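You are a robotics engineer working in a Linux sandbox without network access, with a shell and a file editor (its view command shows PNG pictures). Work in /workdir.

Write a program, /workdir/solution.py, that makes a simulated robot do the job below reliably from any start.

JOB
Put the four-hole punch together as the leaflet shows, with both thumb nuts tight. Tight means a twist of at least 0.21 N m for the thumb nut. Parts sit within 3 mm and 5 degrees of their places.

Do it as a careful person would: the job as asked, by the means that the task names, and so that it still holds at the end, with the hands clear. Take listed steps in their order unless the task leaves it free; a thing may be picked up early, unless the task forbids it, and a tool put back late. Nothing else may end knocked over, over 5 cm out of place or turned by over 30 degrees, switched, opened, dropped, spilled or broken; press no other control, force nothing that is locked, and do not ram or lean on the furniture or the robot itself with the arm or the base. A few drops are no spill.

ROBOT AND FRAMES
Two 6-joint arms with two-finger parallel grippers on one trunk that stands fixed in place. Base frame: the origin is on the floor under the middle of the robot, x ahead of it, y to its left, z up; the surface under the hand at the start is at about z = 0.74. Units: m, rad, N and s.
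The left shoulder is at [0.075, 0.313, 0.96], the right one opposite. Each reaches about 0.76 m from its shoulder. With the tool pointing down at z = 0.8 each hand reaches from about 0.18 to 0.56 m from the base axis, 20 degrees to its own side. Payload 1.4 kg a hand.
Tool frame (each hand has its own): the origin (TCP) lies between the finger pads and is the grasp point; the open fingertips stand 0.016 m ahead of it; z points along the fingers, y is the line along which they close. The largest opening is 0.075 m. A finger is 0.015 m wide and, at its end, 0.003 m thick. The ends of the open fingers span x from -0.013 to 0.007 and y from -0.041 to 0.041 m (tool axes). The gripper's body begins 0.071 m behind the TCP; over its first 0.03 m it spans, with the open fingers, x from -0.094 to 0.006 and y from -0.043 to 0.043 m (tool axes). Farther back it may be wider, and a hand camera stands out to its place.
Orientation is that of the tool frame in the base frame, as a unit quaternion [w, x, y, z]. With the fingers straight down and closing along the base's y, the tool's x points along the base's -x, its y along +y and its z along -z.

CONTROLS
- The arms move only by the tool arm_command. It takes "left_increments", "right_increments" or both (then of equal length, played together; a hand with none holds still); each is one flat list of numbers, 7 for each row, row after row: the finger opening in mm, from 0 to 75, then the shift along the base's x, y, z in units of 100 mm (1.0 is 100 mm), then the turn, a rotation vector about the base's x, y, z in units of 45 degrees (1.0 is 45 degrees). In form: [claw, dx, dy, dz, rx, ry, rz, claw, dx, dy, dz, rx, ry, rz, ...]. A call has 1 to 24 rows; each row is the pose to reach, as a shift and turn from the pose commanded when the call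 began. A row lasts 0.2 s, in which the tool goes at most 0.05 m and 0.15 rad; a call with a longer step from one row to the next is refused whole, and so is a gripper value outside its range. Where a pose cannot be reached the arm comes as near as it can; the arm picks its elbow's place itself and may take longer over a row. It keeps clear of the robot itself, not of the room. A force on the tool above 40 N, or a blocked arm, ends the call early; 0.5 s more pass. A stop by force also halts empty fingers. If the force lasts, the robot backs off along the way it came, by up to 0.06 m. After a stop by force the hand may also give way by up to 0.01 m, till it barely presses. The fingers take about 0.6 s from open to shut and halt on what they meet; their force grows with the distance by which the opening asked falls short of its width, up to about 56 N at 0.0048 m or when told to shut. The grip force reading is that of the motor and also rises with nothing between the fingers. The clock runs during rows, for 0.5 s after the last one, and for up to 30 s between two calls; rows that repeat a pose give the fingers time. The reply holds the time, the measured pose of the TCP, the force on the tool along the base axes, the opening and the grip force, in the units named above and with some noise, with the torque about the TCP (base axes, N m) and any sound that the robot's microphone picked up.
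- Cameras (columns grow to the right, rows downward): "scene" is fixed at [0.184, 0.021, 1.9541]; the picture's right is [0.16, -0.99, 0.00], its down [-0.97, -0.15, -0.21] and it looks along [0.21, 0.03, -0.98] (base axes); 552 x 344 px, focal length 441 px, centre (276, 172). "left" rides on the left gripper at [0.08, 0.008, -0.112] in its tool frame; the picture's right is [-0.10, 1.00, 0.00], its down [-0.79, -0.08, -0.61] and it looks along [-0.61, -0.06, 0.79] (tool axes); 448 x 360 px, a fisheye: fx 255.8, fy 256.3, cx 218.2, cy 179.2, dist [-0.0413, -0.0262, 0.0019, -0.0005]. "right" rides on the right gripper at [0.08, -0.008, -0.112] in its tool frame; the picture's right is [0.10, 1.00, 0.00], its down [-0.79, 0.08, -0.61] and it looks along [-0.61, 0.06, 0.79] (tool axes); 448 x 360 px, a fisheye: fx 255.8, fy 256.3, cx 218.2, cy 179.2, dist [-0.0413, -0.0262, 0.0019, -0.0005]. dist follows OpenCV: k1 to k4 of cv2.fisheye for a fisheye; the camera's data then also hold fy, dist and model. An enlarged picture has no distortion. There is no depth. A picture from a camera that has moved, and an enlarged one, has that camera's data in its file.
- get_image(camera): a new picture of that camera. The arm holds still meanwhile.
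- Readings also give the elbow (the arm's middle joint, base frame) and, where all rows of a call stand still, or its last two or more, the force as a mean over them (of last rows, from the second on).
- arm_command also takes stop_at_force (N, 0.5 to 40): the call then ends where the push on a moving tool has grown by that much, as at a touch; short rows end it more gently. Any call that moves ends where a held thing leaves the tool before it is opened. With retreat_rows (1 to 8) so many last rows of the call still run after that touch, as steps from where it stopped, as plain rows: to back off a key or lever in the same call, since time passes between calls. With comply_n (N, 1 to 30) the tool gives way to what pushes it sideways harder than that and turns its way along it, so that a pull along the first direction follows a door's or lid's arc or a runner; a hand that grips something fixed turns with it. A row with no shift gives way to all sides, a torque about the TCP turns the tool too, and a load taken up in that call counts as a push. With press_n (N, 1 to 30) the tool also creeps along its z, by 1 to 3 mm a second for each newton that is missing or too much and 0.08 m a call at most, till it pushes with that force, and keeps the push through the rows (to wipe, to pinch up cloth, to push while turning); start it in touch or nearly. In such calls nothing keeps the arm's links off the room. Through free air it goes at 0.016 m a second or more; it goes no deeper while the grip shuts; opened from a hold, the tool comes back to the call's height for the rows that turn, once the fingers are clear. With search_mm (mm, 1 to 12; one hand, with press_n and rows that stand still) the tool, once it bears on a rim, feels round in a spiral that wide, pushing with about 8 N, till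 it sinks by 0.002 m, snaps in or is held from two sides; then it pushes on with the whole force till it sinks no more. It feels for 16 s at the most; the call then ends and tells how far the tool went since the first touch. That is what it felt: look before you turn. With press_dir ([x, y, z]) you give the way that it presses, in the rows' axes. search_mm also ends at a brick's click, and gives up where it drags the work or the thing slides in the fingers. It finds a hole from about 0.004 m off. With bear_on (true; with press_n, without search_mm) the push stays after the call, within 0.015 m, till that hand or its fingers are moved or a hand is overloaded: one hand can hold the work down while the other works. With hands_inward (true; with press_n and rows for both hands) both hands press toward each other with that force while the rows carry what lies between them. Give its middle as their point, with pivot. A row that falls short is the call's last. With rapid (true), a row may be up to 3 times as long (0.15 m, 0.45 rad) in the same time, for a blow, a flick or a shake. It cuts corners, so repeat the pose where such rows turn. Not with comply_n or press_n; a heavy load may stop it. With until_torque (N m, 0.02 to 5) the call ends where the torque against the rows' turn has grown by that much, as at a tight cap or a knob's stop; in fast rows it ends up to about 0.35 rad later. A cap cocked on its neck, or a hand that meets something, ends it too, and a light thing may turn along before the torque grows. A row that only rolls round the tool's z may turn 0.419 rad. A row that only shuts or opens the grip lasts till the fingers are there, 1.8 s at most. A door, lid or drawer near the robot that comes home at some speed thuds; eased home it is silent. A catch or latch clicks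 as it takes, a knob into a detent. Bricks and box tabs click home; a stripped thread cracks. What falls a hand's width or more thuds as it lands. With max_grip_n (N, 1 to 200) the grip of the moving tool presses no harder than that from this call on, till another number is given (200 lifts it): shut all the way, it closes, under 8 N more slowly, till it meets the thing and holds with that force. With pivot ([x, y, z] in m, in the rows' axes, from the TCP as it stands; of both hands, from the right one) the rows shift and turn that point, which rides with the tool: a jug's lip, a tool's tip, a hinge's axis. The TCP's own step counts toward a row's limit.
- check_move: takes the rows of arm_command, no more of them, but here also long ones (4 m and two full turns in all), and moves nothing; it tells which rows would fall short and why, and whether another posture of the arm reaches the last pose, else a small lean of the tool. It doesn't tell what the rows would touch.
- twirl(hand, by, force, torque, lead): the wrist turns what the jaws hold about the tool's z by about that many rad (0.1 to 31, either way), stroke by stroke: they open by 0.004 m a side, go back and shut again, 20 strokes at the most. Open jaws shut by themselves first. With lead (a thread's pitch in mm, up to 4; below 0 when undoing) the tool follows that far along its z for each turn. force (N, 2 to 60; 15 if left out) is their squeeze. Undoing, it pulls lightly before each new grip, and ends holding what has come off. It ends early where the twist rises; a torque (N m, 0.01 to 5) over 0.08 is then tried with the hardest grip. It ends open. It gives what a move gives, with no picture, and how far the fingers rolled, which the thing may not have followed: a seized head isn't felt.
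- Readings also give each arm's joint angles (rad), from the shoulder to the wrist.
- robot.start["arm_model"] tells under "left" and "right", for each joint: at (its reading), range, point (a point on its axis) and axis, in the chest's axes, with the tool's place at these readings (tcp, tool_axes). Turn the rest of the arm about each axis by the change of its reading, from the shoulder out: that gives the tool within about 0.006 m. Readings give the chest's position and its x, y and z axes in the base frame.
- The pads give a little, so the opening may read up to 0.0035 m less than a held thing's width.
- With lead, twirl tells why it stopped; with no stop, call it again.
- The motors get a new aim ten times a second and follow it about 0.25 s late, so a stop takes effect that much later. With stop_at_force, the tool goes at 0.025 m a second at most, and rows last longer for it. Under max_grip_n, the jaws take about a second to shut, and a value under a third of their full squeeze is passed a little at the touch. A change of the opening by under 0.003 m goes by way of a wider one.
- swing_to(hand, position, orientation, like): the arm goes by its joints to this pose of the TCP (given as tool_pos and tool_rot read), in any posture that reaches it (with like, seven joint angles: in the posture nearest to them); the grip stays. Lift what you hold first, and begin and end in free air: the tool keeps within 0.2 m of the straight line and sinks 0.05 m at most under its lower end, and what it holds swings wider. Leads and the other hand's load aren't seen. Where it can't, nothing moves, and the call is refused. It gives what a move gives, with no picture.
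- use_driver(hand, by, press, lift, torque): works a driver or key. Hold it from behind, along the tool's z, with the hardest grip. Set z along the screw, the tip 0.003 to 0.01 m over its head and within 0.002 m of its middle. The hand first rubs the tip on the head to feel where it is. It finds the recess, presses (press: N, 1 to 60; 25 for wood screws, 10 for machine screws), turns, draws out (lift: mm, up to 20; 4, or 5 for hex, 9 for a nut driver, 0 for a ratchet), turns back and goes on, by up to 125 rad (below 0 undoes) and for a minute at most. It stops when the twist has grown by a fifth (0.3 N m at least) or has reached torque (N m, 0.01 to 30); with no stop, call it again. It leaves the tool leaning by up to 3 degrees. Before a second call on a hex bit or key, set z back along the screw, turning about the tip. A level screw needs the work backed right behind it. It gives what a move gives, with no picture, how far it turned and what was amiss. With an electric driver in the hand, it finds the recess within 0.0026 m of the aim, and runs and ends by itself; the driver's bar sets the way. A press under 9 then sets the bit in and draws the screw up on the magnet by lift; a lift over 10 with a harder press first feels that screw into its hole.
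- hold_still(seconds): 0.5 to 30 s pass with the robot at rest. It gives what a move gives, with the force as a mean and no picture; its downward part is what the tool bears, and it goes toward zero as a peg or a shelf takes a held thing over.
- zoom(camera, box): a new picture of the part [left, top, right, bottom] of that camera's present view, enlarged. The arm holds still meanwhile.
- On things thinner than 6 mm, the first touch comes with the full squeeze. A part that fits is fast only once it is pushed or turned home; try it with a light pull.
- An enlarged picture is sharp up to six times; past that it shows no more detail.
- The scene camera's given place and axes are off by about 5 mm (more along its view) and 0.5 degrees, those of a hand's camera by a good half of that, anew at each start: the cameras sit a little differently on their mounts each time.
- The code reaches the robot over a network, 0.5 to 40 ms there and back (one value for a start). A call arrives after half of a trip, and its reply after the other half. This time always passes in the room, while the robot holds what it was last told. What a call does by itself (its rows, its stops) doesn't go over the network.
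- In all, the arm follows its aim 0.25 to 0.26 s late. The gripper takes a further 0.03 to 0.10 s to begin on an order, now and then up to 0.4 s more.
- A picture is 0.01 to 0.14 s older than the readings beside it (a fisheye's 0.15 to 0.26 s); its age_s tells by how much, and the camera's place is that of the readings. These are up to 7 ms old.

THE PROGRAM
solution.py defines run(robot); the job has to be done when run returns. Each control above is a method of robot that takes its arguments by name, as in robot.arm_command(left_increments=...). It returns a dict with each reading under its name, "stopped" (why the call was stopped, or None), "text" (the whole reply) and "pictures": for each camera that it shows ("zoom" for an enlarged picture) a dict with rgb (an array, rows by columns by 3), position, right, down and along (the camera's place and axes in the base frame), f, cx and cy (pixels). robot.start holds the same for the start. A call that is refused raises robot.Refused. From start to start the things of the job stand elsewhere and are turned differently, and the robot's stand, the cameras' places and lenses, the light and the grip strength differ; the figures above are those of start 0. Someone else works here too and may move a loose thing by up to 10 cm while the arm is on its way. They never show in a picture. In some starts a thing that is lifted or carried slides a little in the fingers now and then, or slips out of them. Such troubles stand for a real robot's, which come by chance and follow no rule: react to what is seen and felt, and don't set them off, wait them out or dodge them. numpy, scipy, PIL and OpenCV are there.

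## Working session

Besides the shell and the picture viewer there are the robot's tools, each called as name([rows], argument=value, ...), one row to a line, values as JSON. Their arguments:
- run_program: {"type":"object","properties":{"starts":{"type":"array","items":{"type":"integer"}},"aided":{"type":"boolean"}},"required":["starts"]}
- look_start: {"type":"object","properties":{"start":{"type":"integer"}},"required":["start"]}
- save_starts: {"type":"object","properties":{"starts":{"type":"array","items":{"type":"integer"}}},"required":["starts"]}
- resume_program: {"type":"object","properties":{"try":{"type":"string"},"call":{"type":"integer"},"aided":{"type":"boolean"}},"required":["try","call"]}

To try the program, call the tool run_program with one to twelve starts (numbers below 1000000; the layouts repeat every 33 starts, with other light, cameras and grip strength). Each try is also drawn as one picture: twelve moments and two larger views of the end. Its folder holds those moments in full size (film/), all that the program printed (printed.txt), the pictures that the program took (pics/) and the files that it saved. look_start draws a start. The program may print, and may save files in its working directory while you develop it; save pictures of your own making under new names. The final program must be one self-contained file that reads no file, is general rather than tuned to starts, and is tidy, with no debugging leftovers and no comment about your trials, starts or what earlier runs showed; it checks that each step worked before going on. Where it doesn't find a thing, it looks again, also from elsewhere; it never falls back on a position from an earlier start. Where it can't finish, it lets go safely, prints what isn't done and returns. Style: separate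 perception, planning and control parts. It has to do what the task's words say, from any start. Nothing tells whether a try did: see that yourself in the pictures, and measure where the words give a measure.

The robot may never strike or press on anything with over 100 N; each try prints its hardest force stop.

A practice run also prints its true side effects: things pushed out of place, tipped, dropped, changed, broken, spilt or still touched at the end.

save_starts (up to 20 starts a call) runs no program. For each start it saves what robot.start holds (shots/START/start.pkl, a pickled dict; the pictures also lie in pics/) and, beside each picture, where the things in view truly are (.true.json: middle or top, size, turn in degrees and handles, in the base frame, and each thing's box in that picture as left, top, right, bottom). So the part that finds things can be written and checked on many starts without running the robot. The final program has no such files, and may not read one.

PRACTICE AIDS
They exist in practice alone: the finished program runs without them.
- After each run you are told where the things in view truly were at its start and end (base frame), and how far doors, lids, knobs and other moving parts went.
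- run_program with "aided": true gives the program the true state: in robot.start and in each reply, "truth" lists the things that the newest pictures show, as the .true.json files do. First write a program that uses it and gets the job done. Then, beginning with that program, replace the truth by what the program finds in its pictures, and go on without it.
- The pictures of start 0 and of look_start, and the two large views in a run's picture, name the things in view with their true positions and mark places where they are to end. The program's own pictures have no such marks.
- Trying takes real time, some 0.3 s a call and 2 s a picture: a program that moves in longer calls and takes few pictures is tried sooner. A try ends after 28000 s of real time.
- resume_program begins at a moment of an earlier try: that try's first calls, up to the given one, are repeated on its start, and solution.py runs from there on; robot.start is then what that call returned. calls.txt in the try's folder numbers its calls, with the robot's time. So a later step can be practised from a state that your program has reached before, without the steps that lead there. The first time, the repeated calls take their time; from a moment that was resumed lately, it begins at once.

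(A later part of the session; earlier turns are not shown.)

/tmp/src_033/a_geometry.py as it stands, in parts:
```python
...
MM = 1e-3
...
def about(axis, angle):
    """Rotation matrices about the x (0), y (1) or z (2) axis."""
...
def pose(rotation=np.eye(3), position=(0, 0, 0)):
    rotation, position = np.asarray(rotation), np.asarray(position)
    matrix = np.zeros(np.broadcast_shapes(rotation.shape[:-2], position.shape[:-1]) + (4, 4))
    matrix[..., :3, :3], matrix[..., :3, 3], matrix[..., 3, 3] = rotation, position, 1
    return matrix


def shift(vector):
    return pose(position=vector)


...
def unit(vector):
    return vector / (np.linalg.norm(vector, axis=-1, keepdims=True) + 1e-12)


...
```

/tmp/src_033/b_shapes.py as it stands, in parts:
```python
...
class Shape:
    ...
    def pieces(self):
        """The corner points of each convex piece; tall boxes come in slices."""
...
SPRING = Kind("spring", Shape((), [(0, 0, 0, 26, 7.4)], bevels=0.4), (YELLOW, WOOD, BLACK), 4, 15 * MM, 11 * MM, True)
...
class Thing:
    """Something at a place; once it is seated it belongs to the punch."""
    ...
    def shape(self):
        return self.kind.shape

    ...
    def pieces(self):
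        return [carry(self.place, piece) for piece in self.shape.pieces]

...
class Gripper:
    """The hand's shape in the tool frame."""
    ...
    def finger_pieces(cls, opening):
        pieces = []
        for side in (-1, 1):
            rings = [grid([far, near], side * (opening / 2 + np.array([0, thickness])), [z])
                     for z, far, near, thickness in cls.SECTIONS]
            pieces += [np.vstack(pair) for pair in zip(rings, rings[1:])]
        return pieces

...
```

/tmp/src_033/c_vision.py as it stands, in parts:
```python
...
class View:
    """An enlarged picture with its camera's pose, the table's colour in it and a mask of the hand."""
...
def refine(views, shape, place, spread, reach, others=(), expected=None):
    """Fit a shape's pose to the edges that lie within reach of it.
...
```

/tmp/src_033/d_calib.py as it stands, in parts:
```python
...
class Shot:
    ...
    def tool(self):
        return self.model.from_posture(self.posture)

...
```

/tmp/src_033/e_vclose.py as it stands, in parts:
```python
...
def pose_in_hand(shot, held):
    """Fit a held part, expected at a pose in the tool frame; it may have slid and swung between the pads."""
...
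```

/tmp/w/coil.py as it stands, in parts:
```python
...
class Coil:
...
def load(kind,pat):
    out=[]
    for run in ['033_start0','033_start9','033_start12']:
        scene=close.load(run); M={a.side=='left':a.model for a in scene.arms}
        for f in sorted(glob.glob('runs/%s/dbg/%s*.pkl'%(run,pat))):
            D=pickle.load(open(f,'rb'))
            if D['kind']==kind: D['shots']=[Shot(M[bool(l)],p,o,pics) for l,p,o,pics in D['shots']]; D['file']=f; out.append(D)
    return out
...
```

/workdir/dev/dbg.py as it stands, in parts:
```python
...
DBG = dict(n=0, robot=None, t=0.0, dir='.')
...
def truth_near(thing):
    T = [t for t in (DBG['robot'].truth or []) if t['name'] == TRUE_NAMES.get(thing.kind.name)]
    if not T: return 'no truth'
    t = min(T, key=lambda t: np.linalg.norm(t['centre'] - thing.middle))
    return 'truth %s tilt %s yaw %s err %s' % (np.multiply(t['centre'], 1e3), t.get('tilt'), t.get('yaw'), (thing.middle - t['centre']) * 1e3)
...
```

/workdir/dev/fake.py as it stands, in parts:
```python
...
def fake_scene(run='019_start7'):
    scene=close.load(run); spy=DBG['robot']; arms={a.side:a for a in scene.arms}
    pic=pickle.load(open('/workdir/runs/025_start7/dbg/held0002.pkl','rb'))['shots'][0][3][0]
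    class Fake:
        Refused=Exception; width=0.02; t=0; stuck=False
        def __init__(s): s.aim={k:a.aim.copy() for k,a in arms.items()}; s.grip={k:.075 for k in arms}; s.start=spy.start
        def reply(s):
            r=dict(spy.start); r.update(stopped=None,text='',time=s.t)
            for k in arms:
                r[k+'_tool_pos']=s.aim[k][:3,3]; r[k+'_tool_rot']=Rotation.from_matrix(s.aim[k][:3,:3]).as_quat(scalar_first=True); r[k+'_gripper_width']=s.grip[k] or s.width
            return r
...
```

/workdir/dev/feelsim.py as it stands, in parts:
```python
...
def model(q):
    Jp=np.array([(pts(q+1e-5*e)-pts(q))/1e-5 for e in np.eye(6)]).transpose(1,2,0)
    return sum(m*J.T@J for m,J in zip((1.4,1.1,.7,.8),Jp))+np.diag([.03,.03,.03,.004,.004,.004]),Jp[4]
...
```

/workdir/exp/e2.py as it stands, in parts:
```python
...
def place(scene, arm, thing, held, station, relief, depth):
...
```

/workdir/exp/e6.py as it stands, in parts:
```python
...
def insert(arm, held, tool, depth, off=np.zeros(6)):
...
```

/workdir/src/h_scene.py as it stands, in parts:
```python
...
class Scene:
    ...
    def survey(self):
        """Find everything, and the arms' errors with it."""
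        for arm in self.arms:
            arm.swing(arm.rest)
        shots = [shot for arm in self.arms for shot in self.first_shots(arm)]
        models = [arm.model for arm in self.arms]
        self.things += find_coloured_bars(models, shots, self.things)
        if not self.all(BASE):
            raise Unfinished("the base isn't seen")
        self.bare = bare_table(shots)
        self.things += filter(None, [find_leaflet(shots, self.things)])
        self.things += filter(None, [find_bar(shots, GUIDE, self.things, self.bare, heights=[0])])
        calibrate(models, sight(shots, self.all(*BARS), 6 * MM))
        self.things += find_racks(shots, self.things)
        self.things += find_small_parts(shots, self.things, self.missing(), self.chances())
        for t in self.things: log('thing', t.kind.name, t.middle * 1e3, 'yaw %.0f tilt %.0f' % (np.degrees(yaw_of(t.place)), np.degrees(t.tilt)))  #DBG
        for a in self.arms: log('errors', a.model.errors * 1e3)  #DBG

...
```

```bash
cd /workdir && cat > /tmp/w/coil3.py <<'E'
import sys; sys.path.insert(0,'/tmp/w'); from coil import *
c=Coil(6.65,.68,[0,1,6,7],[.7,2.45,23.55,25.3])
last=None; ims=[]
for D in load('spring','held'):
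    shot=D['shots'][0]; held=Thing(SPRING,D['place']); t0=time.process_time()
    hand = Gripper.finger_pieces(shot.opening + 2 * MM) + Gripper.BODY.pieces[:1]
    views = [View(picture, shot.model.mount, hand=hand) for picture in shot.pictures]
    cyl=pose_in_hand(shot,held); ray=unit(held.middle-views[0].eye)
    fits=[]
    for k,st in enumerate([held.place,cyl.place]):
        for d in (0,-5*MM):
            for a in np.arange(8)*np.pi/4:
                mid=shift(SPRING.shape.middle)
                f=refine(views,c,shift(d*ray)@st@pose(about(2,a)),[.03,.15,.03,.004,.001,.004] if 0 else [.15,.15,.15,.005,.002,.005],1.2*MM); fits.append((f.share,k,d,a,f))
    fits.sort(key=lambda f:-f[0]); b=fits[0][4]; T=Thing(SPRING,b.place)
    alt=[f for f in fits if np.linalg.norm(Thing(SPRING,f[4].place).middle-T.middle)>1.5*MM]
    DBG['robot'].truth=D['truth']; tr=truth_near(Thing(SPRING,shot.tool@b.place))
    print(D['file'][14:].replace('/dbg/held',' ')[:-4],'prior',held.middle*1e3,'coil',T.middle*1e3,'ax',T.place[:3,2]*100,'%.2f n%d alt %.2f'%(b.share,len(fits)-len(alt),alt[0][0] if alt else 0),fits[0][1:3],'cyl',(Thing(SPRING,cyl.place).middle-T.middle)*1e3,'tilt %.0f'%np.degrees(Thing(SPRING,shot.tool@b.place).tilt),re.sub(r'truth \[.*?\]|yaw \S+','',tr) if (re:=__import__('re')) else '')
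E
time OMP_NUM_THREADS=1 python3 /tmp/w/coil3.py | cut -c1-200
```

```text
0 0090 prior [-5.3  0.  11.5] coil [-2.7  0.   9.2] ax [  -2.2   -0.1 -100. ] 0.95 n9 alt 0.88 (1, -0.005) cyl [-4.4 -0.5  6.3] tilt 1  tilt 1  err [ 0.  -1.3  1.7]
0 0091 prior [-7.1 -0.5 15.6] coil [-3.  -0.   9.6] ax [  -2.1    0.2 -100. ] 0.94 n4 alt 0.94 (0, 0) cyl [-7.7 -1.7 11.9] tilt 5  tilt 5  err [-1.  -3.   1.6]
0 0093 prior [-10.7  -1.8  21.6] coil [-9.3 -0.9 19.3] ax [ -8.2   0.6 -99.7] 0.91 n19 alt 0.89 (0, -0.005) cyl [-2.6 -1.2  3.3] tilt 0  tilt 3  err [ 6.2 -5.4 -6.6]
0 0094 prior [-12.   -2.2  22.6] coil [-10.   -1.2  21.8] ax [ -8.8   2.5 -99.6] 0.90 n10 alt 0.89 (1, 0) cyl [-2.  -0.7  2.3] tilt 2  tilt 2  err [  4.2 -11.2  -7.9]
0 0099 prior [-0.6  0.  12.5] coil [1.6 0.1 8.9] ax [   1.6    1.6 -100. ] 0.95 n5 alt 0.93 (0, -0.005) cyl [-5.7 -0.6  7.4] tilt 2  tilt 0  err [ 1.3 -3.5  5.5]
0 0100 prior [-4.1 -0.6 16.3] coil [-2.7 -0.2 14. ] ax [ 14.2   3.3 -98.9] 0.91 n7 alt 0.89 (0, 0) cyl [-1.7 -0.6  4.8] tilt 2  tilt 6  err [ 0.9 -4.4 -2.5]
0 0102 prior [-4.4 -0.8 18.8] coil [-2.8 -0.6 16.6] ax [ 17.3   3.2 -98.4] 0.85 n13 alt 0.85 (0, -0.005) cyl [-2.2 -0.5  2.8] tilt 2  tilt 9  err [ 0.4 -5.6 -4.9]
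0 0103 prior [-5.  -1.1 19.5] coil [-1.9 -0.4 12. ] ax [ 21.4   6.2 -97.5] 0.88 n10 alt 0.88 (1, 0) cyl [-2.1 -0.3  2.8] tilt 3  tilt 11  err [-1.2 -6.8  2.3]
0 0106 prior [-1.1  0.  12.4] coil [2.2 0.5 8.3] ax [ 12.6  -4.7 -99.1] 0.91 n6 alt 0.87 (1, -0.005) cyl [-4.9 -0.8  7.3] tilt 7  tilt 1  err [ 1.7 -4.9  5.3]
0 0107 prior [-2.6 -0.3 15.6] coil [2.6 0.6 7.8] ax [ 14.6  -4.2 -98.8] 0.92 n4 alt 0.89 (0, -0.005) cyl [-4.7 -1.3  8.1] tilt 3  tilt 6  err [ 2.3 -0.7  2.5]
0 0117 prior [-0.2  0.  13.3] coil [ 1.7  0.  10.4] ax [  -2.9    0.  -100. ] 0.95 n8 alt 0.89 (0, -0.005) cyl [-4.5 -0.5  5.8] tilt 1  tilt 1  err [-0.4 -0.5  2.4]
0 0118 prior [-2.8 -0.5 16.2] coil [2.7 0.2 7.9] ax [ 13.7   2.9 -99. ] 0.90 n4 alt 0.90 (1, 0) cyl [-3.  -0.4  4.8] tilt 5  tilt 6  err [ 1.5 -1.4  4.9]
0 0128 prior [ 0.5  0.  11.3] coil [3.  0.1 7.3] ax [ 12.    1.  -99.3] 0.97 n7 alt 0.97 (0, -0.005) cyl [-6.8 -0.9  8.1] tilt 2  tilt 0  err [ 3.5 -2.6  1.8]
0 0129 prior [-3.8 -0.8 15.5] coil [ 0.7 -0.2  9.1] ax [ 14.9   2.2 -98.9] 0.93 n10 alt 0.92 (0, -0.005) cyl [-1.4 -0.3  2.4] tilt 2  tilt 3  err [ 1.1 -4.2  0.6]
0 0137 prior [ 0.1  0.  13.9] coil [6.7 0.7 0.8] ax [ 22.5   0.1 -97.4] 0.91 n4 alt 0.88 (1, -0.005) cyl [-4.3 -0.   6.2] tilt 19  tilt 13  err [ 5.8 -0.   9.7]
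0 0138 prior [2.4 0.7 7. ] coil [3.7 0.6 5.1] ax [ 19.3   3.1 -98.1] 0.89 n3 alt 0.87 (0, 0) cyl [-3.4 -0.6  6.8] tilt 2  tilt 12  err [ 2.9 -2.6  5.7]
0 0144 prior [ 3.5  0.  13.1] coil [ 0.9 -1.8 25. ] ax [-54.1   2.9 -84.1] 0.76 n9 alt 0.73 (1, 0) cyl [-0.7  0.2  1.7] tilt 4  tilt 1  err [14.8 -9.6 -8.2]
0 0145 prior [ 0.2 -1.6 26.7] coil [ 5.1 -1.3 19.6] ax [-62.5   1.8 -78. ] 0.82 n10 alt 0.74 (1, -0.005) cyl [-1.6  0.2  2.7] tilt 7  tilt 3  err [ 6.4 -9.  -4.1]
0 0147 prior [ 3.6 -1.1 22.3] coil [10.3 -0.2 11.1] ax [-49.2   3.3 -87. ] 0.94 n2 alt 0.81 (0, -0.005) cyl [-7.  -0.8 11.7] tilt 4  tilt 4  err [-0.3 -3.2  0.5]
0 0149 prior [ 3.3 -1.  22.9] coil [10.3 -0.2 11.1] ax [-48.8   2.7 -87.2] 0.93 n3 alt 0.73 (1, -0.005) cyl [-6.5 -1.5 11.2] tilt 5  tilt 5  err [-0.6 -2.4  1.2]
0 0150 prior [ 3.8 -1.7 22.3] coil [10.1 -0.3 11.4] ax [-49.1   2.4 -87.1] 0.90 n2 alt 0.72 (0, -0.005) cyl [-10.   -1.2  15.7] tilt 3  tilt 3  err [-0.1 -4.3  1.6]
0 0157 prior [-2.5  0.  17.4] coil [-1.5 -0.2 15.5] ax [-81.2  -0.9  58.3] 0.98 n23 alt 0.96 (1, 0) cyl [-1.5 -0.2  2.2] tilt 92  tilt 92  err [-0.  -4.7  3.4]
0 0158 prior [-3.  -0.4 17.6] coil [-2.8 -0.2 17.1] ax [-82.5  -0.6  56.5] 0.96 n16 alt 0.94 (0, -0.005) cyl [-2.7 -0.7  3.5] tilt 178  tilt 179  err [ 1.1 -5.6  2.3]
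0 0168 prior [-4.9 -0.  15.3] coil [-2.   0.1 11.5] ax [ 83.6   4.7 -54.6] 0.93 n9 alt 0.93 (1, 0) cyl [-0.5  0.   0.5] tilt 82  tilt 90  err [-1.  -7.9  3.6]
0 0169 prior [-2.5  0.1 12. ] coil [-2.5  0.2 12.3] ax [ 84.6   1.7 -53.4] 0.92 n7 alt 0.91 (0, 0) cyl [-5.9 -0.9  7.4] tilt 0  tilt 7  err [ 0.1 -7.   7.2]
9 0104 prior [-2.4  0.  12.4] coil [-0.6  0.   9.6] ax [   0.3    0.5 -100. ] 0.97 n17 alt 0.90 (0, -0.005) cyl [-3.4 -0.3  5.3] tilt 1  tilt 1  err [-1.3 -0.8  3.4]
9 0105 prior [-4.  -0.3 14.8] coil [-0.9 -0.  10.1] ax [  -0.1   -1.3 -100. ] 0.95 n10 alt 0.90 (0, -0.005) cyl [-4.4 -0.2  5.9] tilt 1  tilt 0  err [ 0.4 -3.6  1.8]
9 0111 prior [-0.7 -0.  13.5] coil [ 0.9  0.1 11.5] ax [-25.5   0.1 -96.7] 0.94 n16 alt 0.82 (1, -0.005) cyl [-5.3 -0.5  7.5] tilt 1  tilt 0  err [-1.5  0.1  1.3]
9 0112 prior [-4.4 -0.4 18.9] coil [ 0.9  0.1 11.6] ax [-25.5  -0.3 -96.7] 0.94 n9 alt 0.83 (0, -0.005) cyl [-5.9 -0.5  8.3] tilt 1  tilt 2  err [ 0.3 -0.4  2.5]
9 0114 prior [-5.  -0.4 19.8] coil [ 0.7  0.  11.7] ax [-25.6   0.2 -96.7] 0.94 n10 alt 0.84 (1, -0.005) cyl [-5.8 -0.4  8.2] tilt 1  tilt 2  err [-0.5 -1.4  2.3]
9 0120 prior [ 1.1 -0.  14. ] coil [ 2.  -0.1 12.1] ax [-36.1  -0.  -93.2] 0.93 n15 alt 0.75 (0, -0.005) cyl [-1.9  0.2  3.8] tilt 0  tilt 1  err [ 0.4 -0.1  1. ]
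9 0121 prior [ 0.1  0.1 15.9] coil [ 2.  -0.8 11.2] ax [ -5.5  -0.4 -99.9] 0.73 n6 alt 0.71 (1, 0) cyl [-0.7  0.1  1.3] tilt 2  tilt 20  err [-0.5 -0.9  2.2]
9 0132 prior [ 1.8  0.  14. ] coil [ 3.3 -0.  10.9] ax [-50.    1.  -86.6] 0.96 n11 alt 0.66 (1, 0) cyl [-5.7 -0.4  9.4] tilt 1  tilt 1  err [-0.5 -1.3  0.9]
9 0133 prior [-2.4 -0.4 20.3] coil [ 3.6 -0.1 10.5] ax [-50.1   0.7 -86.5] 0.96 n6 alt 0.74 (0, -0.005) cyl [-6.4  0.1 10.7] tilt 2  tilt 2  err [-0.4 -1.4  1.9]
9 0135 prior [-2.7  0.1 21.2] coil [ 4.  -0.1 10.5] ax [-49.6   0.4 -86.8] 0.97 n1 alt 0.72 (0, -0.005) cyl [-7.8  0.2 12.1] tilt 4  tilt 5  err [ 0.1 -1.3  2.1]
9 0137 prior [-3.8  0.2 22.5] coil [ 1.5  0.6 13.9] ax [-44.8  -2.5 -89.4] 0.73 n2 alt 0.68 (0, -0.005) cyl [-5.9 -0.6  9.3] tilt 3  tilt 5  err [ 2.9 -4.2 -0.2]
9 0139 prior [-4.3  0.1 23.2] coil [-4.  -0.2 22.3] ax [-39.9   0.1 -91.7] 0.71 n11 alt 0.70 (1, 0) cyl [-0.1  0.2  0.3] tilt 2  tilt 6  err [  8.5 -10.   -5.2]
9 0141 prior [-4.  -0.1 22.6] coil [-1.  -0.  17.1] ax [-43.6  -0.1 -90. ] 0.71 n8 alt 0.71 (0, -0.005) cyl [-5.3 -0.4 10.9] tilt 1  tilt 6  err [ 4.6 -6.3 -1.4]
9 0143 prior [-6.3 -0.4 28. ] coil [ 2.4 -0.1 13.8] ax [-49.6   0.1 -86.8] 0.82 n2 alt 0.68 (1, -0.005) cyl [-8.7 -0.3 14. ] tilt 1  tilt 1  err [ 2.7 -2.6  0.1]
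9 0144 prior [-6.2 -0.4 27.8] coil [-5.6 -0.2 26.1] ax [-53.    1.5 -84.8] 0.70 n9 alt 0.67 (0, 0) cyl [-6.4 -0.8  8.8] tilt 1  tilt 1  err [  9.3 -13.7  -6.8]
9 0150 prior [-0.7  0.  12.6] coil [-2.8 -0.  11.7] ax [  1.3  -3.1 -99.9] 0.91 n1 alt 0.89 (1, -0.005) cyl [-4.8  0.8  6.9] tilt 3  tilt 0  err [ 0.4 -0.3  3.9]
9 0151 prior [-7.6  0.8 18.7] coil [-5.   0.3 14.9] ax [  -0.7    0.3 -100. ] 0.88 n5 alt 0.86 (0, -0.005) cyl [-5.7  0.8 10.6] tilt 2  tilt 3  err [ 1.1 -2.8 -2.3]
9 0153 prior [-10.6   1.1  25.5] coil [-6.4  0.5 19.5] ax [  -2.8   -0.7 -100. ] 0.88 n6 alt 0.83 (0, -0.005) cyl [-4.8  0.7  6.9] tilt 2  tilt 3  err [ 1.5 -2.6 -5.5]
9 0154 prior [-11.3   1.2  26.5] coil [-5.2  0.4 17.5] ax [   0.6    0.7 -100. ] 0.88 n1 alt 0.87 (0, -0.005) cyl [-7.4  1.1  9.6] tilt 0  tilt 2  err [ 3.1  0.  -2.2]
9 0163 prior [-3.4  0.  17.2] coil [-2.7  0.  14.5] ax [-80.5   1.9  59.4] 0.97 n16 alt 0.95 (1, -0.005) cyl [-2.1  0.1  3.3] tilt 90  tilt 91  err [1.6 0.7 2.8]
9 0164 prior [-4.8  0.1 17.7] coil [-2.2 -0.2 13.6] ax [-76.2   5.5  64.5] 0.94 n10 alt 0.93 (0, -0.005) cyl [-2.8  0.4  3.8] tilt 178  tilt 176  err [2.4 1.1 2.8]
12 0130 prior [-1.4 -0.  12.3] coil [-6.4 -0.4 15.5] ax [  7.8   1.8 -99.7] 0.91 n6 alt 0.86 (1, 0) cyl [-0.5  0.   1.1] tilt 6  tilt 0  err [ 2.2  6.2 -2.1]
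12 0131 prior [-6.9 -0.4 16.6] coil [-0.   0.2  6.7] ax [ 15.2   0.6 -98.8] 0.87 n4 alt 0.86 (1, -0.005) cyl [-4.6 -0.5  6.7] tilt 4  tilt 6  err [1.2 2.9 5.9]
12 0144 prior [-0.8 -0.  12. ] coil [ 1.3 -0.1  9.7] ax [ -4.3   0.5 -99.9] 0.93 n12 alt 0.91 (0, -0.005) cyl [-1.7 -0.2  1.9] tilt 2  tilt 3  err [-1.4  0.1  2.7]
12 0145 prior [-0.4 -0.3 11.5] coil [3.2 0.1 5.6] ax [   2.1    0.6 -100. ] 0.91 n12 alt 0.91 (0, -0.005) cyl [-3.6 -0.1  5.6] tilt 1  tilt 6  err [-1.6  0.1  6.5]
12 0151 prior [-1.2  0.  11.8] coil [-0.1  0.  10.1] ax [   0.1    0.4 -100. ] 0.98 n16 alt 0.89 (1, -0.005) cyl [-2.7 -0.2  4.2] tilt 1  tilt 0  err [-0.2  3.9  3.5]
12 0152 prior [-2.8 -0.2 14.3] coil [-0.7 -0.1 11.6] ax [   0.2    0.2 -100. ] 0.95 n17 alt 0.93 (0, -0.005) cyl [-3.4 -0.1  4.3] tilt 1  tilt 1  err [-2.1 -0.3  1.8]
12 0154 prior [-4.1 -0.2 15.9] coil [-0.4 -0.1 10.7] ax [  -0.6   -0.3 -100. ] 0.93 n15 alt 0.91 (1, -0.005) cyl [-3.2 -0.1  4.5] tilt 3  tilt 3  err [-1.5  0.6  2.4]
12 0165 prior [-0.7  0.  12.8] coil [ 0.2 -0.2  9. ] ax [  4.3   0.6 -99.9] 0.93 n10 alt 0.93 (1, -0.005) cyl [-3.3 -0.2  5.2] tilt 3  tilt 0  err [-0.2  3.2  0.4]
12 0166 prior [-3.1 -0.3 14.2] coil [1.4 0.1 7.5] ax [  6.5  -1.3 -99.8] 0.88 n2 alt 0.87 (0, -0.005) cyl [-4.6 -0.4  8.5] tilt 2  tilt 4  err [0.2 1.2 2.9]
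12 0176 prior [ 2.3 -0.  12.8] coil [ 3.4 -0.1 10.7] ax [-48.5   1.  -87.4] 0.96 n8 alt 0.81 (0, -0.005) cyl [-5.7 -0.5 10.3] tilt 0  tilt 1  err [-1.   2.7  0.1]
12 0177 prior [-2.4 -0.6 21. ] coil [ 4.  -0.1 10.4] ax [-50.6   0.6 -86.3] 0.85 n1 alt 0.80 (0, -0.005) cyl [-7.5 -0.6 12.7] tilt 4  tilt 4  err [-1.   0.9  1.3]
12 0195 prior [ 2.4  0.  19.3] coil [ 2.5 -0.1 20.2] ax [81.1 -1.8 58.5] 0.98 n7 alt 0.95 (0, -0.005) cyl [-5.1 -0.1 10. ] tilt 91  tilt 90  err [0.5 5.9 2.7]
12 0196 prior [-2.6 -0.1 30.2] coil [ 2.5  0.7 21.4] ax [86.5 -2.1 50.1] 0.84 n1 alt 0.72 (0, -0.005) cyl [-8.6 -0.6 14.8] tilt 175  tilt 170  err [ 1.4  4.3 -2.6]
12 0199 prior [-6.1  0.1 36.2] coil [-3.7  0.1 32.1] ax [90.4  5.8 42.3] 0.74 n10 alt 0.72 (1, -0.005) cyl [-2.7  1.3  4.5] tilt 176  tilt 171  err [ 7.4 14.8 -1.6]
12 0200 prior [-6.4  1.4 36.6] coil [-6.7  1.7 36.6] ax [84.2  0.8 53.9] 0.79 n5 alt 0.79 (1, 0) cyl [-1.  -0.   1.5] tilt 179  tilt 177  err [-2.3 23.8 -2.1]
12 0204 prior [-6.   0.  16.3] coil [-2.  -0.6  7.9] ax [-82.3   7.   56.4] 0.60 n7 alt 0.59 (1, 0) cyl [-1.   0.4  1.7] tilt 80  tilt 178  err [2.5 0.7 0.9]
12 0205 prior [-2.9 -0.2  9.6] coil [-0.9 -0.4  7.2] ax [-80.3  -1.5  59.6] 0.64 n8 alt 0.63 (1, 0) cyl [-0.1 -0.1  0.8] tilt 179  tilt 83  err [0.3 6.6 5.6]
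12 0207 prior [-1.  -0.5  8. ] coil [ 1.5 -0.4  3.9] ax [-80.5  -0.6  59.3] 0.65 n11 alt 0.63 (0, 0) cyl [-2.3  0.   3.9] tilt 180  tilt 83  err [0.  7.3 9.5]
12 0209 prior [-0.9 -0.4  7.8] coil [ 2.  -0.   2.5] ax [-82.2  -2.9  56.9] 0.68 n9 alt 0.67 (1, 0) cyl [-1.   0.1  1.7] tilt 178  tilt 83  err [-1.3  8.2 10.6]
12 0211 prior [0.9 0.  4.2] coil [ 2.6 -0.3  1.3] ax [-82.1  -1.5  57.1] 0.72 n11 alt 0.69 (0, 0) cyl [-0.5 -0.2  0.6] tilt 179  tilt 82  err [-1.   7.7 12.6]
12 0213 prior [ 2.2 -0.5  2. ] coil [ 6.7 -0.8 -4.4] ax [-80.1   2.9  59.8] 0.69 n6 alt 0.67 (1, -0.005) cyl [-4.8  0.3  7.1] tilt 178  tilt 81  err [-2.2 10.3 18.1]
12 0215 prior [ 1.9 -0.6  2.7] coil [ 5.4 -0.4 -3. ] ax [-82.2   5.4  56.8] 0.66 n13 alt 0.66 (1, -0.005) cyl [-3.6  0.2  5.4] tilt 176  tilt 82  err [-2.4 10.6 17.2]
12 0216 prior [ 1.8 -0.2  2.4] coil [ 3.6 -0.4 -0.1] ax [-81.9   3.4  57.3] 0.65 n20 alt 0.64 (1, -0.005) cyl [-2.3  0.1  3.3] tilt 80  tilt 178  err [-5.5 -7.5  0.7]
12 0220 prior [-1.1  0.  11.9] coil [ 0.5 -0.   9.3] ax [   0.3    0.2 -100. ] 0.97 n13 alt 0.95 (0, 0) cyl [-5.2  0.5  6.4] tilt 1  tilt 179  err [-1.3  5.2  2.7]
12 0221 prior [-4.7  0.5 15.7] coil [-3.4  0.3 14.1] ax [  7.8  -2.4 -99.7] 0.91 n11 alt 0.91 (0, 0) cyl [-1.2  0.1  1.4] tilt 2  tilt 176  err [ 1.3  1.4 -3.4]
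12 0232 prior [-5.2 -0.  15.7] coil [-3.  -0.1 12.4] ax [ 79.2  -0.9 -61. ] 0.87 n2 alt 0.86 (0, -0.005) cyl [-4.9  0.4  7.3] tilt 82  tilt 90  err [1.4 1.4 3.3]
12 0233 prior [-8.   0.3 19.7] coil [-6.8  0.  18.9] ax [ 76.8  -3.5 -64. ] 0.90 n9 alt 0.89 (1, -0.005) cyl [-4.1  0.3  6. ] tilt 3  tilt 173  err [ 1.1  5.6 -2.2]
12 0235 prior [-10.9   0.3  24.9] coil [-5.6 -0.1 17.1] ax [ 78.3  -2.9 -62.1] 0.88 n3 alt 0.87 (0, -0.005) cyl [-6.   0.4  9.3] tilt 2  tilt 173  err [0.1 6.4 0.8]
12 0236 prior [-11.6   0.2  26.4] coil [-10.3   0.4  24.9] ax [ 78.9  -6.7 -61.1] 0.87 n15 alt 0.86 (1, 0) cyl [-1.6  0.1  1.8] tilt 3  tilt 170  err [ 1.   4.6 -6.9]
12 0243 prior [-4.5  0.  18. ] coil [-3.9  0.1 16.2] ax [ 79.7  -1.7 -60.3] 0.99 n7 alt 0.97 (0, -0.005) cyl [-5.2 -1.1  7.1] tilt 89  tilt 90  err [-0.3 -0.1  1.9]
12 0244 prior [-9.1 -1.  23.2] coil [-7.1 -0.7 20.5] ax [ 78.7   0.  -61.7] 0.93 n10 alt 0.92 (0, -0.005) cyl [-2.3 -0.9  4.6] tilt 1  tilt 177  err [ 0.8  0.4 -2.1]
12 0246 prior [-9.4 -1.6 25.1] coil [-10.3  -1.6  26.7] ax [ 78.7   4.2 -61.6] 0.92 n5 alt 0.92 (0, 0) cyl [ 0.8  0.1 -1.4] tilt 4  tilt 176  err [ 4.1  4.  -8. ]
12 0256 prior [-4.2 -0.  14.7] coil [-5.   0.2 14.4] ax [-86.9  -2.6  49.5] 0.94 n11 alt 0.93 (1, -0.005) cyl [-2.   0.2  3.3] tilt 93  tilt 91  err [1.9 4.2 1. ]
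12 0257 prior [-7.1  0.4 17.7] coil [-3.2 -0.1 12. ] ax [-87.6   0.8  48.2] 0.93 n2 alt 0.93 (0, -0.005) cyl [-8.4  0.6 11.1] tilt 177  tilt 177  err [-0.8  6.5  3.3]
12 0259 prior [-11.6   0.5  23.1] coil [-7.6  0.2 17.3] ax [-87.5  -0.1  48.5] 0.91 n4 alt 0.90 (0, -0.005) cyl [-6.3 -0.   9.2] tilt 178  tilt 177  err [ 0.6  5.4 -1.5]
12 0260 prior [-13.9   0.2  26.5] coil [-10.6   0.1  21.3] ax [-86.6  -1.3  49.9] 0.90 n2 alt 0.90 (0, -0.005) cyl [-5.   0.1  8. ] tilt 90  tilt 88  err [ 3.6 11.9 -2.5]
12 0268 prior [ 2.1 -0.  20.6] coil [ 3.7 -0.  19.9] ax [84.   0.4 54.2] 0.96 n4 alt 0.87 (1, -0.005) cyl [-6.5 -0.7 10.2] tilt 90  tilt 89  err [-1.3  0.6  3.7]
12 0269 prior [-2.8 -0.8 30.1] coil [ 4.2 -0.2 19.2] ax [84.4  0.  53.7] 0.96 n5 alt 0.93 (1, -0.005) cyl [-4.  -0.5  7.3] tilt 178  tilt 178  err [1.6 1.8 1.1]
real	1m29.937s
user	1m28.544s
sys	0m1.280s
```

```bash
cd /workdir && grep -hE "SEATED (spring|pin)|SETBACK.*(spring|pin)" runs/030_start*/log.txt | sed -e 's/.*\(SEATED\|SETBACK\)/\1/' | sort | uniq -c | sort -rn; echo; awk '$3>=556 && $3<=800' runs/033_start9/log.txt | grep -E "PICK|SETB|gap|sound|settled|done| ref |close|identify" | cut -c1-170 | head -70
```

```text
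      7 SETBACK no spring is within reach
      5 SETBACK the spring finds nothing beside its seat
      4 SETBACK the spring has gone from its place
      4 SETBACK the fingers missed the spring
      4 SEATED spring 120
      4 SEATED spring -40
      4 SEATED spring -120
      3 SETBACK no pin is within reach
      3 SEATED spring 40
      3 SEATED pin 120
      3 SEATED pin -120
      2 SEATED pin 40
      1 SETBACK the spring lies differently
      1 SETBACK the spring isn't seen on its seat
      1 SETBACK the pin lies differently
      1 SETBACK the pin has gone from its place
      1 SETBACK the pin doesn't go into its seat
      1 SETBACK the fingers missed the pin
      1 SEATED pin -40

  971   64  556  ref 0.71 989 [ -2.1 -10.    3.7  -0.5  -1.   -0.4] sd [2.  2.4 2.9 0.4 0.1 0.3]
  971   65  556  done spring 109 2 0.71 [49.7 23.6  0.  -1.2  0.3 -0.9] True truth [477.  71. 806.] tilt 0 yaw -133.0 err [ 0.8 -2.7 -0.2]
  971   65  556 PICK spring left [523.2 386.1 752.9] tilt 0 cost 2.1 pitch 15 elbow 1.23 final
  977   65  560  close 353 c0.79 e0.83 [0. 0. 0. 0.]
  984   65  563  closed 0.0142 53.8 miss [ 3.4 -2.6 19.7  1.7  0.2  2.2]
  990   66  568  ref 0.79 2281 [-8.  -1.9 -0.1 -0.5 -1.2  0.7] sd [1.3 2.1 0.7 0.1 0.1 0.2]
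  994   66  570   gap [-2.7 -2.7] [ -2.5   1.1 -17.1   8.   -7.1  -2.6] [-5.0, 3.2, 1.6]
  995   66  571   gap [-2.8 -2.8] [ -4.1   0.2 -19.8   8.2  -7.9  -2.7] [2.9, -2.1, 4.5]
  996   66  572   sound [-5.8 -5.8] ray [ 48.  -44.4 -75.6] slide [ 1.1 -1.1]
 1001   66  573   settled [ -0.1   4.  -21.2  -1.1  -0.4   7.2]
 1002   66  574   gap [2.8 2.8] [ -1.7  -3.1 -19.5  -0.8  -0.8   2.8] [0.1, 0.4, 6.0]
 1014   66  577   gap [2.8 2.8] [  1.8 -12.3 -17.4   1.5   0.3   2.8] [1.0, -0.1, 4.4]
 1016   66  580  ref 0.79 2189 [-0.4 -3.5 -0.1 -1.6  1.5  6.3] sd [1.3 2.2 0.7 0.1 0.1 0.2]
 1019   66  582   gap [-2.8 -2.8] [ -3.3   1.4 -19.8   5.7  -8.1  -2.8] [0.7, 0.4, 3.1]
 1021   66  583   gap [-3.6 -3.6] [ -2.6  -0.4 -19.7   5.6  -7.8  -3.6] [-4.1, 2.6, 3.4]
 1022   66  584   sound [-6.6 -6.6] ray [ 48.4 -44.7 -75.2] slide [ 1.4 -1.3]
 1026   66  585   settled [ -2.3   6.4 -18.8   0.7   0.5   5.2]
 1028   66  586   gap [3. 3.] [ -2.8  -2.6 -19.6   1.7  -0.5   3. ] [-0.8, 0.1, 3.4]
 1040   66  589   gap [0.5 0.5] [  1.3  -7.6 -20.    6.2   1.2   0.6] [0.6, -0.6, 3.2]
 1044   66  593  ref 0.92 1288 [ 1.3  1.2  0.8 -0.5  0.5  6.4] sd [2.  1.7 0.8 0.1 0.2 0.2]
 1047   67  595  ref 0.83 853 [  1.7 -12.6   0.7   0.5  -1.3  -0.7] sd [2.2 2.4 3.4 0.3 0.1 0.1]
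 1047   67  595  done spring 118 2 0.72 [ 1.9  4.4 -0.  -1.5  0.7  0.3] True truth [479.  -9. 806.] tilt 0 yaw 62.0 err [ 0.5 -3.2  0.5]
 1054   67  597 PICK spring right [546.   -4.5 752.6] tilt 0 cost 3.0 pitch 22 elbow 0.59 final
 1062   68  602  close 354 c0.77 e0.81 [0.  0.  6.4 0. ]
 1069   68  605  closed 0.0144 53.2 miss [-4.6 -8.9  6.4 -0.   2.2  1.7]
 1075   68  610  ref 0.86 1635 [-1.7 -7.6 -1.1 -0.4 -0.2 -0.3] sd [2.1 1.2 0.8 0.1 0.1 0.3]
 1078   68  612   gap [4.4 4.4] [10.7 -0.4 -3.5 -7.3  4.8  4.4] [1.6, -1.1, 6.1]
 1080   68  613   sound [1.4 1.4] ray [ 33.1 -41.  -85. ] slide [-0.5  0.7]
 1084   68  614   settled [ 1.2  6.3 -9.8 -0.3 -1.4  7.5]
 1086   68  615   gap [0.4 0.4] [10.1  1.7 -9.7  0.4 -0.7  0.4] [-0.9, -0.2, 3.0]
 1090   68  619  ref 0.73 1264 [-3.8 -3.5 -0.3  0.1 -0.8 -1.3] sd [2.1 1.2 0.9 0.1 0.1 0.3]
 1093   69  621  ref 0.69 1049 [-3.8 -3.3 -4.8  3.5 -0.7 -1.4] sd [2.  2.4 2.8 0.4 0.1 0.3]
 1093   69  621  done spring 125 2 0.50 [-141.1  246.5    6.9   -4.5   -2.6    0.7] False truth [ 478. -170.  808.] tilt 20 yaw 145.0 err [ 2.5 -0.4 -3.4]
 1096   69  623  ref 0.57 1264 [ 1.   5.6 -3.2 -0.1  0.4  0.5] sd [1.1 2.6 1.6 0.3 0.1 0.2]
 1096   70  623  done spring 127 3 0.46 [-127.8  244.7    7.6   -4.3   -2.2    0.6] False truth [ 478. -170.  808.] tilt 20 yaw 145.0 err [ 2.7 -0.1 -3.1]
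 1096   70  623 SETBACK the spring doesn't sit right
 1096   70  623 PICK spring right [ 480.7 -170.1  804.9] tilt 15 cost 1.1 pitch 15 elbow 1.08 final
 1102   71  627  close 50 c0.00 e0.74 [0. 0. 0. 0.]
 1102   72  627  identify t0 41 c0.00 e0.70 | t23 34 c0.00 e0.74 | t15 30 c0.00 e0.78
 1102   72  627 SETBACK the spring has gone from its place
 1176   83  729 PICK spring left [553.8  43.7 753.6] tilt 0 cost 4.3 pitch 30 elbow 1.09 final
 1186   83  733  close 308 c0.71 e0.77 [0. 0. 0. 0.]
 1194   83  736  closed 0.0138 54.2 miss [ 1.5  1.6 -0.4  0.8 -0.5  1.8]
 1198   84  741  ref 0.86 2077 [-14.   -2.8  -1.2  -1.1  -2.    0.1] sd [1.  2.2 0.8 0.1 0.1 0.2]
 1201   84  743   gap [-2.1 -2.1] [ 1.  -0.9 -0.1 -6.6  6.5 -2.2] [0.4, -1.4, 1.4]
 1203   84  744   gap [-2.4 -2.4] [ 0.7 -5.7 -1.  -6.3  6.6 -2.5] [0.0, 0.2, 4.4]
 1204   84  745   sound [-5.4 -5.4] ray [ 54.  -60.6 -58.4] slide [ 1.1 -1.2]
 1209   84  746   settled [ 0.1  5.  -2.3 -0.9 -0.7  5.6]
 1210   84  747   gap [2.2 2.2] [-3.1 -3.  -3.8  0.2 -1.1  2.2] [-0.5, 0.5, 4.4]
 1222   84  750   gap [2.6 2.6] [  3.  -11.1   3.    1.8   2.    2.6] [-0.2, -1.5, 3.7]
 1224   84  753  ref 0.82 2056 [-0.8 -2.   1.7 -0.2  1.   5.6] sd [1.1 2.1 0.8 0.1 0.1 0.2]
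 1227   84  755   gap [-3. -3.] [ 2.1  6.3  3.7 -8.9  7.5 -3.2] [1.2, -1.1, 2.7]
 1228   84  756   gap [-3.4 -3.4] [ 1.3  4.   1.7 -8.5  7.7 -3.6] [0.6, -1.4, 3.7]
 1230   84  757   sound [-6.4 -6.4] ray [ 54.1 -60.4 -58.5] slide [ 1.4 -1.5]
 1234   84  758   settled [-1.9  0.2 -1.8  2.2 -0.8  7.4]
 1236   84  759   gap [2.2 2.2] [-4.  -5.3 -3.   2.8 -1.4  2.3] [-1.0, 0.6, 3.7]
 1248   84  762   gap [2.2 2.2] [ -1.  -12.6  -0.8   4.4  -3.1   2.3] [0.2, -0.1, 4.0]
 1250   84  765  ref 0.85 2075 [ 0.9 -1.6 -1.6 -2.   1.5  6.6] sd [1.1 2.1 0.8 0.1 0.1 0.2]
 1253   84  767   gap [-3.5 -3.5] [ 1.6 -1.7 -1.1 -6.8  6.7 -3.6] [0.5, -0.5, -0.3]
 1254   84  768   gap [-4. -4.] [ 3.1 -5.3 -0.9 -6.7  6.8 -4.1] [0.3, -1.8, 3.1]
 1256   84  769   sound [-7. -7.] ray [ 54.  -60.5 -58.4] slide [ 1.5 -1.7]
 1260   84  770   settled [-2.5 -3.8 -4.7 -1.5 -0.7 11. ]
 1262   84  771   gap [2.5 2.5] [-2.6  0.8 -2.1 -2.7 -0.8  2.5] [-1.4, -0.5, 3.9]
 1274   84  774   gap [2.7 2.7] [ 0.8 -2.1 -1.5 -2.7 -0.8  2.7] [1.2, -0.2, 4.5]
 1276   85  777  ref 0.72 1948 [ 9.  -2.4  4.2 -1.4  2.8  6.8] sd [1.5 2.3 1.  0.1 0.2 0.2]
 1279   85  779   gap [-2.4 -2.4] [ 1.3 -2.1 -3.6 -7.   4.7 -2.4] [3.5, -5.1, 0.6]
 1280   85  780   gap [-3.6 -3.6] [-3.4 -3.4  0.1 -6.8  6.2 -3.7] [1.2, -1.2, 3.5]
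 1282   85  781   sound [-6.6 -6.6] ray [ 54.  -60.5 -58.5] slide [ 1.4 -1.6]
 1286   85  782   settled [-3.   3.4  0.8 -3.5 -0.8  8.4]
 1288   85  783   gap [2.9 2.9] [-1.8 -0.4  2.9 -3.6 -0.4  2.9] [0.5, -1.0, 5.8]
```

```bash
cd /workdir && sed -n '/^class Guess/,$p' src/e_scene.py | head -230; grep -n "^class \|^def " src/e_scene.py src/d_calib.py
```

```text
class Guess:
    """A small part that may rest on a floor, the evidence for it, and by how many pixels each view disagrees."""

    thing: Thing
    floor: float
    evidence: float
    colour: float
    edges: float
    nudges: list

    @property
    def plausible(self):
        return self.evidence > 85 and self.edges > (0.17 if self.thing.kind is SPRING else 0.3) and self.colour > 0.2

    @property
    def clear(self):
        return self.evidence > CLEAR_EVIDENCE[self.thing.kind] and self.edges > 0.5


class Inspection:
    """Weighs what a few views show at one spot against the known kinds of small part."""

    STEP = 1.2 * MM
    OFFSETS = grid(*[np.arange(-8, 9)] * 2)

    def __init__(self, views, others, floors=()):
        self.views, self.floors = views, list(floors)
        self.others = [other for other in others if any(view.takes_in(other) for view in views)]
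        self.materials = [view.unexplained(self.others) for view in views]

    def maps(self, view, materials, thing):
        """For each offset across a view: the area of fitting colour and the length of fitting edge.

        Beside each stands the most that it could be; all are in millimetres.
        """
        size = view.pixel_size(thing.middle)
        step, pieces = self.STEP / size, thing.pieces
        corner = view.project(thing.middle) - 32 * step
        canvas = np.zeros((65, 65), np.uint8)
        for index in np.argsort([-np.linalg.norm(piece.mean(0) - view.eye) for piece in pieces]):
            paint_hull(canvas, (view.project(pieces[index]) - corner) / step, int(index) + 1)
        rows, columns = np.nonzero(cv2.erode(canvas, np.ones((2, 2), np.uint8)))
        looks = np.array(LOOKS[thing.kind])[canvas[rows, columns] - 1] * (self.STEP / MM) ** 2
        moves = self.OFFSETS[:, None] * step
        pixels = np.float32(corner + (np.c_[columns, rows] - 0.5) * step) + np.float32(moves)
        seen = cv2.remap(materials, pixels, None, cv2.INTER_NEAREST, borderValue=HIDDEN)
        trace = Trace.of(view, thing.shape, thing.place, self.others).thinned(120)
        edges = trace.support(trace.pixels + moves, self.STEP) if len(trace.points) else 0 * moves[:, 0, 0]
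        return np.stack(np.broadcast_arrays(looks[np.arange(len(rows)), seen].sum(1), looks.max(1).sum(),
                                            edges * size / MM, trace.lengths.sum() * size / MM), -1)

    def weigh(self, thing, floor, shifts):
        """The best of some shifts for a thing; each view may be off by a little."""
        weight = 1.0 if thing.kind is SPRING else 4.0
        lowest = thing.corners[:, 2].min() + shifts[:, 2] - floor
        total = -1500 * np.maximum(lowest, 0) - 50000 * np.maximum(-lowest - 1.5 * MM, 0)
        choices = []
        for view, materials in zip(self.views, self.materials):
            maps = self.maps(view, materials, thing)
            step = self.STEP / view.pixel_size(thing.middle)
            moves = (view.project(thing.middle + shifts) - view.project(thing.middle)) / step
            nudges = self.OFFSETS - moves[:, None]
            scores = maps @ [1, 0, weight, -0.33 * weight] - 12 * np.square(nudges).sum(2)
            total += scores.max(1) / len(self.views)
            choices.append((maps[scores.argmax(1)], nudges[np.arange(len(shifts)), scores.argmax(1)] * step))
        best = total.argmax()
        colour, area, edges, length = sum(maps[best] for maps, _ in choices) + 1e-9
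        return Guess(Thing(thing.kind, shift(shifts[best]) @ thing.place), floor, total[best], colour / area,
                     edges / length, [nudges[best] for _, nudges in choices])

    def polish(self, guess, tilt):
        """Fit a guess to the edges; the tilt is how freely its axis may turn."""
        thing = guess.thing
        views = [view.nudged(nudge) for view, nudge in zip(self.views, guess.nudges)]
        fit = refine(views, thing.shape, thing.place, [tilt] * 3 + [0.002, 0.002, 0.001], 1.5 * MM, self.others)
        return self.weigh(Thing(thing.kind, fit.place), guess.floor, np.zeros((1, 3)))

    def with_axis(self, kind, axis, point):
        """The best guess for a part that rests with its bulk near a point; None if that is too high or low."""
        bottom, top = kind.shape.cylinders[-1, 2:4]
        place = pose(rotation_onto(UP, axis), point) @ shift([0, 0, -(bottom + top) / 2])
        floors = [floor for other in self.others for floor in other.floors_under(point, SUNK_IN_SEAT.get(kind))]
        steps, guesses = np.arange(-3, 4) * 2 * MM, []
        for floor in [TABLE] + [floor for floor in floors + self.floors if floor > TABLE + 8 * MM]:
            clear = carry(place, kind.shape.corners)[:, 2].min() - floor
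            if (abs(axis[2]) > 0.99 and floor == TABLE) or -10 * MM < clear < 15 * MM:
                guesses.append(self.weigh(Thing(kind, raised(place, -clear)), floor,
                                          grid(steps, steps, np.arange(3) * 2.5 * MM)))
        guesses = [guess for guess in guesses if not any(other.fills(guess.thing.bulk) for other in self.others)]
        return max(guesses, key=lambda guess: guess.evidence, default=None)

    def propped(self, thing):
        """Whether a part that leans has something to lean on."""
        if abs(thing.place[2, 2]) < 0.35:
            return True
        return any(other.contains(thing.corners, 4 * MM).any() for other in self.others)

    def identify(self, point, kinds):
        """The most likely small part near a point; None if nothing fits."""
        standing = [self.with_axis(kind, axis, point) for kind in kinds
                    for axis in ([UP] if kind.reversible else [UP, -UP])]
        guesses = [self.polish(guess, 0.01) for guess in standing if guess]
        best = max(guesses, key=lambda guess: guess.evidence, default=None)
        if best and best.edges > 0.15 and best.evidence > -20 and not best.clear:
            tipped = [self.with_axis(kind, axis, point) for kind in kinds for axis in tipped_axes(kind)]
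            for guess in sorted(filter(None, tipped), key=lambda guess: -guess.evidence)[:4]:
                guess = self.polish(self.polish(guess, 0.15), 0.15)
                guess.evidence -= 15 if self.propped(guess.thing) else 150
                guesses.append(guess)
        self.ranking = sorted(guesses, key=lambda guess: -guess.evidence)  #DBG
        best = max(guesses, key=lambda guess: guess.evidence, default=None)
        return best if best and best.plausible else None


def blobs(shots, known):
    """Points where the pictures agree on a small patch that nothing known accounts for.

    Each comes with its clearness and the kinds of part that have its colour, the clearest first.
    """
    chart, sheets, found = Chart(3 * MM), sheets_of(shots, known), []
    heights = np.array([6, 12, 17, 23, 31, 43, 50, 61]) * MM
    palettes = ((STEEL, (DIE, COLLAR)), (BLACK, (COLLAR, PIN, DIE)), (YELLOW, (NUT, SPRING)))
    core, ring = chart.disc(6.5 * MM), chart.disc(27 * MM) - np.pad(chart.disc(18 * MM), 3)
    kernel = np.float32(np.pad(core, 7) / core.sum() - 1.6 * ring / ring.sum())
    layers = [chart.shares(sheets, height, 1.0) for height in heights]
    for material, kinds in palettes:
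        stack = np.array([cv2.filter2D(layer[..., material], -1, kernel) for layer in layers])
        response = stack.max(0)
        for index in np.flatnonzero((response > 0.2) & (response == cv2.dilate(response, chart.disc(12 * MM)))):
            height = heights[stack.reshape(len(heights), -1)[:, index].argmax()]
            found.append((response.flat[index], np.r_[chart.point(index), TABLE + height], kinds))
    return sorted(found, key=lambda blob: -blob[0])


def find_small_parts(shots, known, wanted, chances):
    """The small parts that the shots show besides the known things; wanted counts them by kind.

    The chances, on the finest chart, tell how likely a part is at each place.
    """
    found, open_kinds, misses = [], dict(wanted), 0
    solid = [thing for thing in known if thing.kind not in (DIE_RACK, PIN_RACK)]
    for clearness, point, kinds in blobs(shots, known):
        kinds, parts = [kind for kind in kinds if open_kinds.get(kind)], [thing for _, thing in found]
        column, row = Chart(2 * MM).pixels(point).astype(int)
        chance = chances[row, column]
        if not (kinds and chance) or any(part.contains(point[None], 5 * MM)[0] for part in parts) or any(
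                thing.contains(point[None], 0)[0] for thing in solid):
            continue
        views = best_views(shots, point, 55 * MM, 4, known + parts)
        inspection = Inspection(views, known + parts)
        guess = inspection.identify(point, kinds) if len(views) > 1 else None
        if len(views) > 1: log('blob %.2f' % clearness, (point - TABLE * UP) * 1e3, len(views), 'OK' if guess else '--', ' | '.join('%s t%.0f %.0f c%.2f e%.2f' % (g.thing.kind.name, np.degrees(g.thing.tilt), g.evidence, g.colour, g.edges) for g in inspection.ranking[:3]))  #DBG
        if guess:
            found.append((guess.evidence * clearness * chance, guess.thing))
            open_kinds[guess.thing.kind] -= guess.evidence * chance > 0.6 * CLEAR_EVIDENCE[guess.thing.kind]
        misses += guess is None
        if misses > 40:
            break
    found.sort(key=lambda pair: -pair[0])
    return [thing for kind, count in wanted.items() for thing in [part for _, part in found if part.kind is kind][:count]]
src/e_scene.py:12:class Chart:
src/e_scene.py:66:class Relief:
src/e_scene.py:103:class Sheet:
src/e_scene.py:111:def sheets_of(shots, known=()):
src/e_scene.py:116:def align_wrist(model, shots):
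src/e_scene.py:134:def spot_large(shots, kind, known, materials=(), heights=(0,), table=None, count=1):
src/e_scene.py:156:def end_for_end(thing):
src/e_scene.py:162:def sight(shots, things, reach, swing=0.0):
src/e_scene.py:176:def best_reading(shots, choices, others=()):
src/e_scene.py:191:def right_way_round(shots, thing, kinds, others):
src/e_scene.py:196:def find_coloured_bars(models, shots, known):
src/e_scene.py:209:def resting(thing, others):
src/e_scene.py:220:def find_bar(shots, kind, known, table, heights=np.arange(4) * 20 * MM, hints=()):
src/e_scene.py:244:def find_punch(shots, parts, others, table):
src/e_scene.py:257:def find_racks(shots, known):
src/e_scene.py:266:def find_leaflet(shots, known):
src/e_scene.py:277:def bare_table(shots):
src/e_scene.py:287:def best_views(shots, point, radius, count, others=()):
src/e_scene.py:316:def tipped_axes(kind):
src/e_scene.py:327:class Guess:
src/e_scene.py:346:class Inspection:
src/e_scene.py:441:def blobs(shots, known):
src/e_scene.py:461:def find_small_parts(shots, known, wanted, chances):
src/d_calib.py:8:class ArmModel:
src/d_calib.py:59:class Shot:
src/d_calib.py:83:def views_of(shots):
src/d_calib.py:87:def fit_mount(shot):
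src/d_calib.py:98:class Sighting:
src/d_calib.py:117:def calibrate(models, sightings):
```

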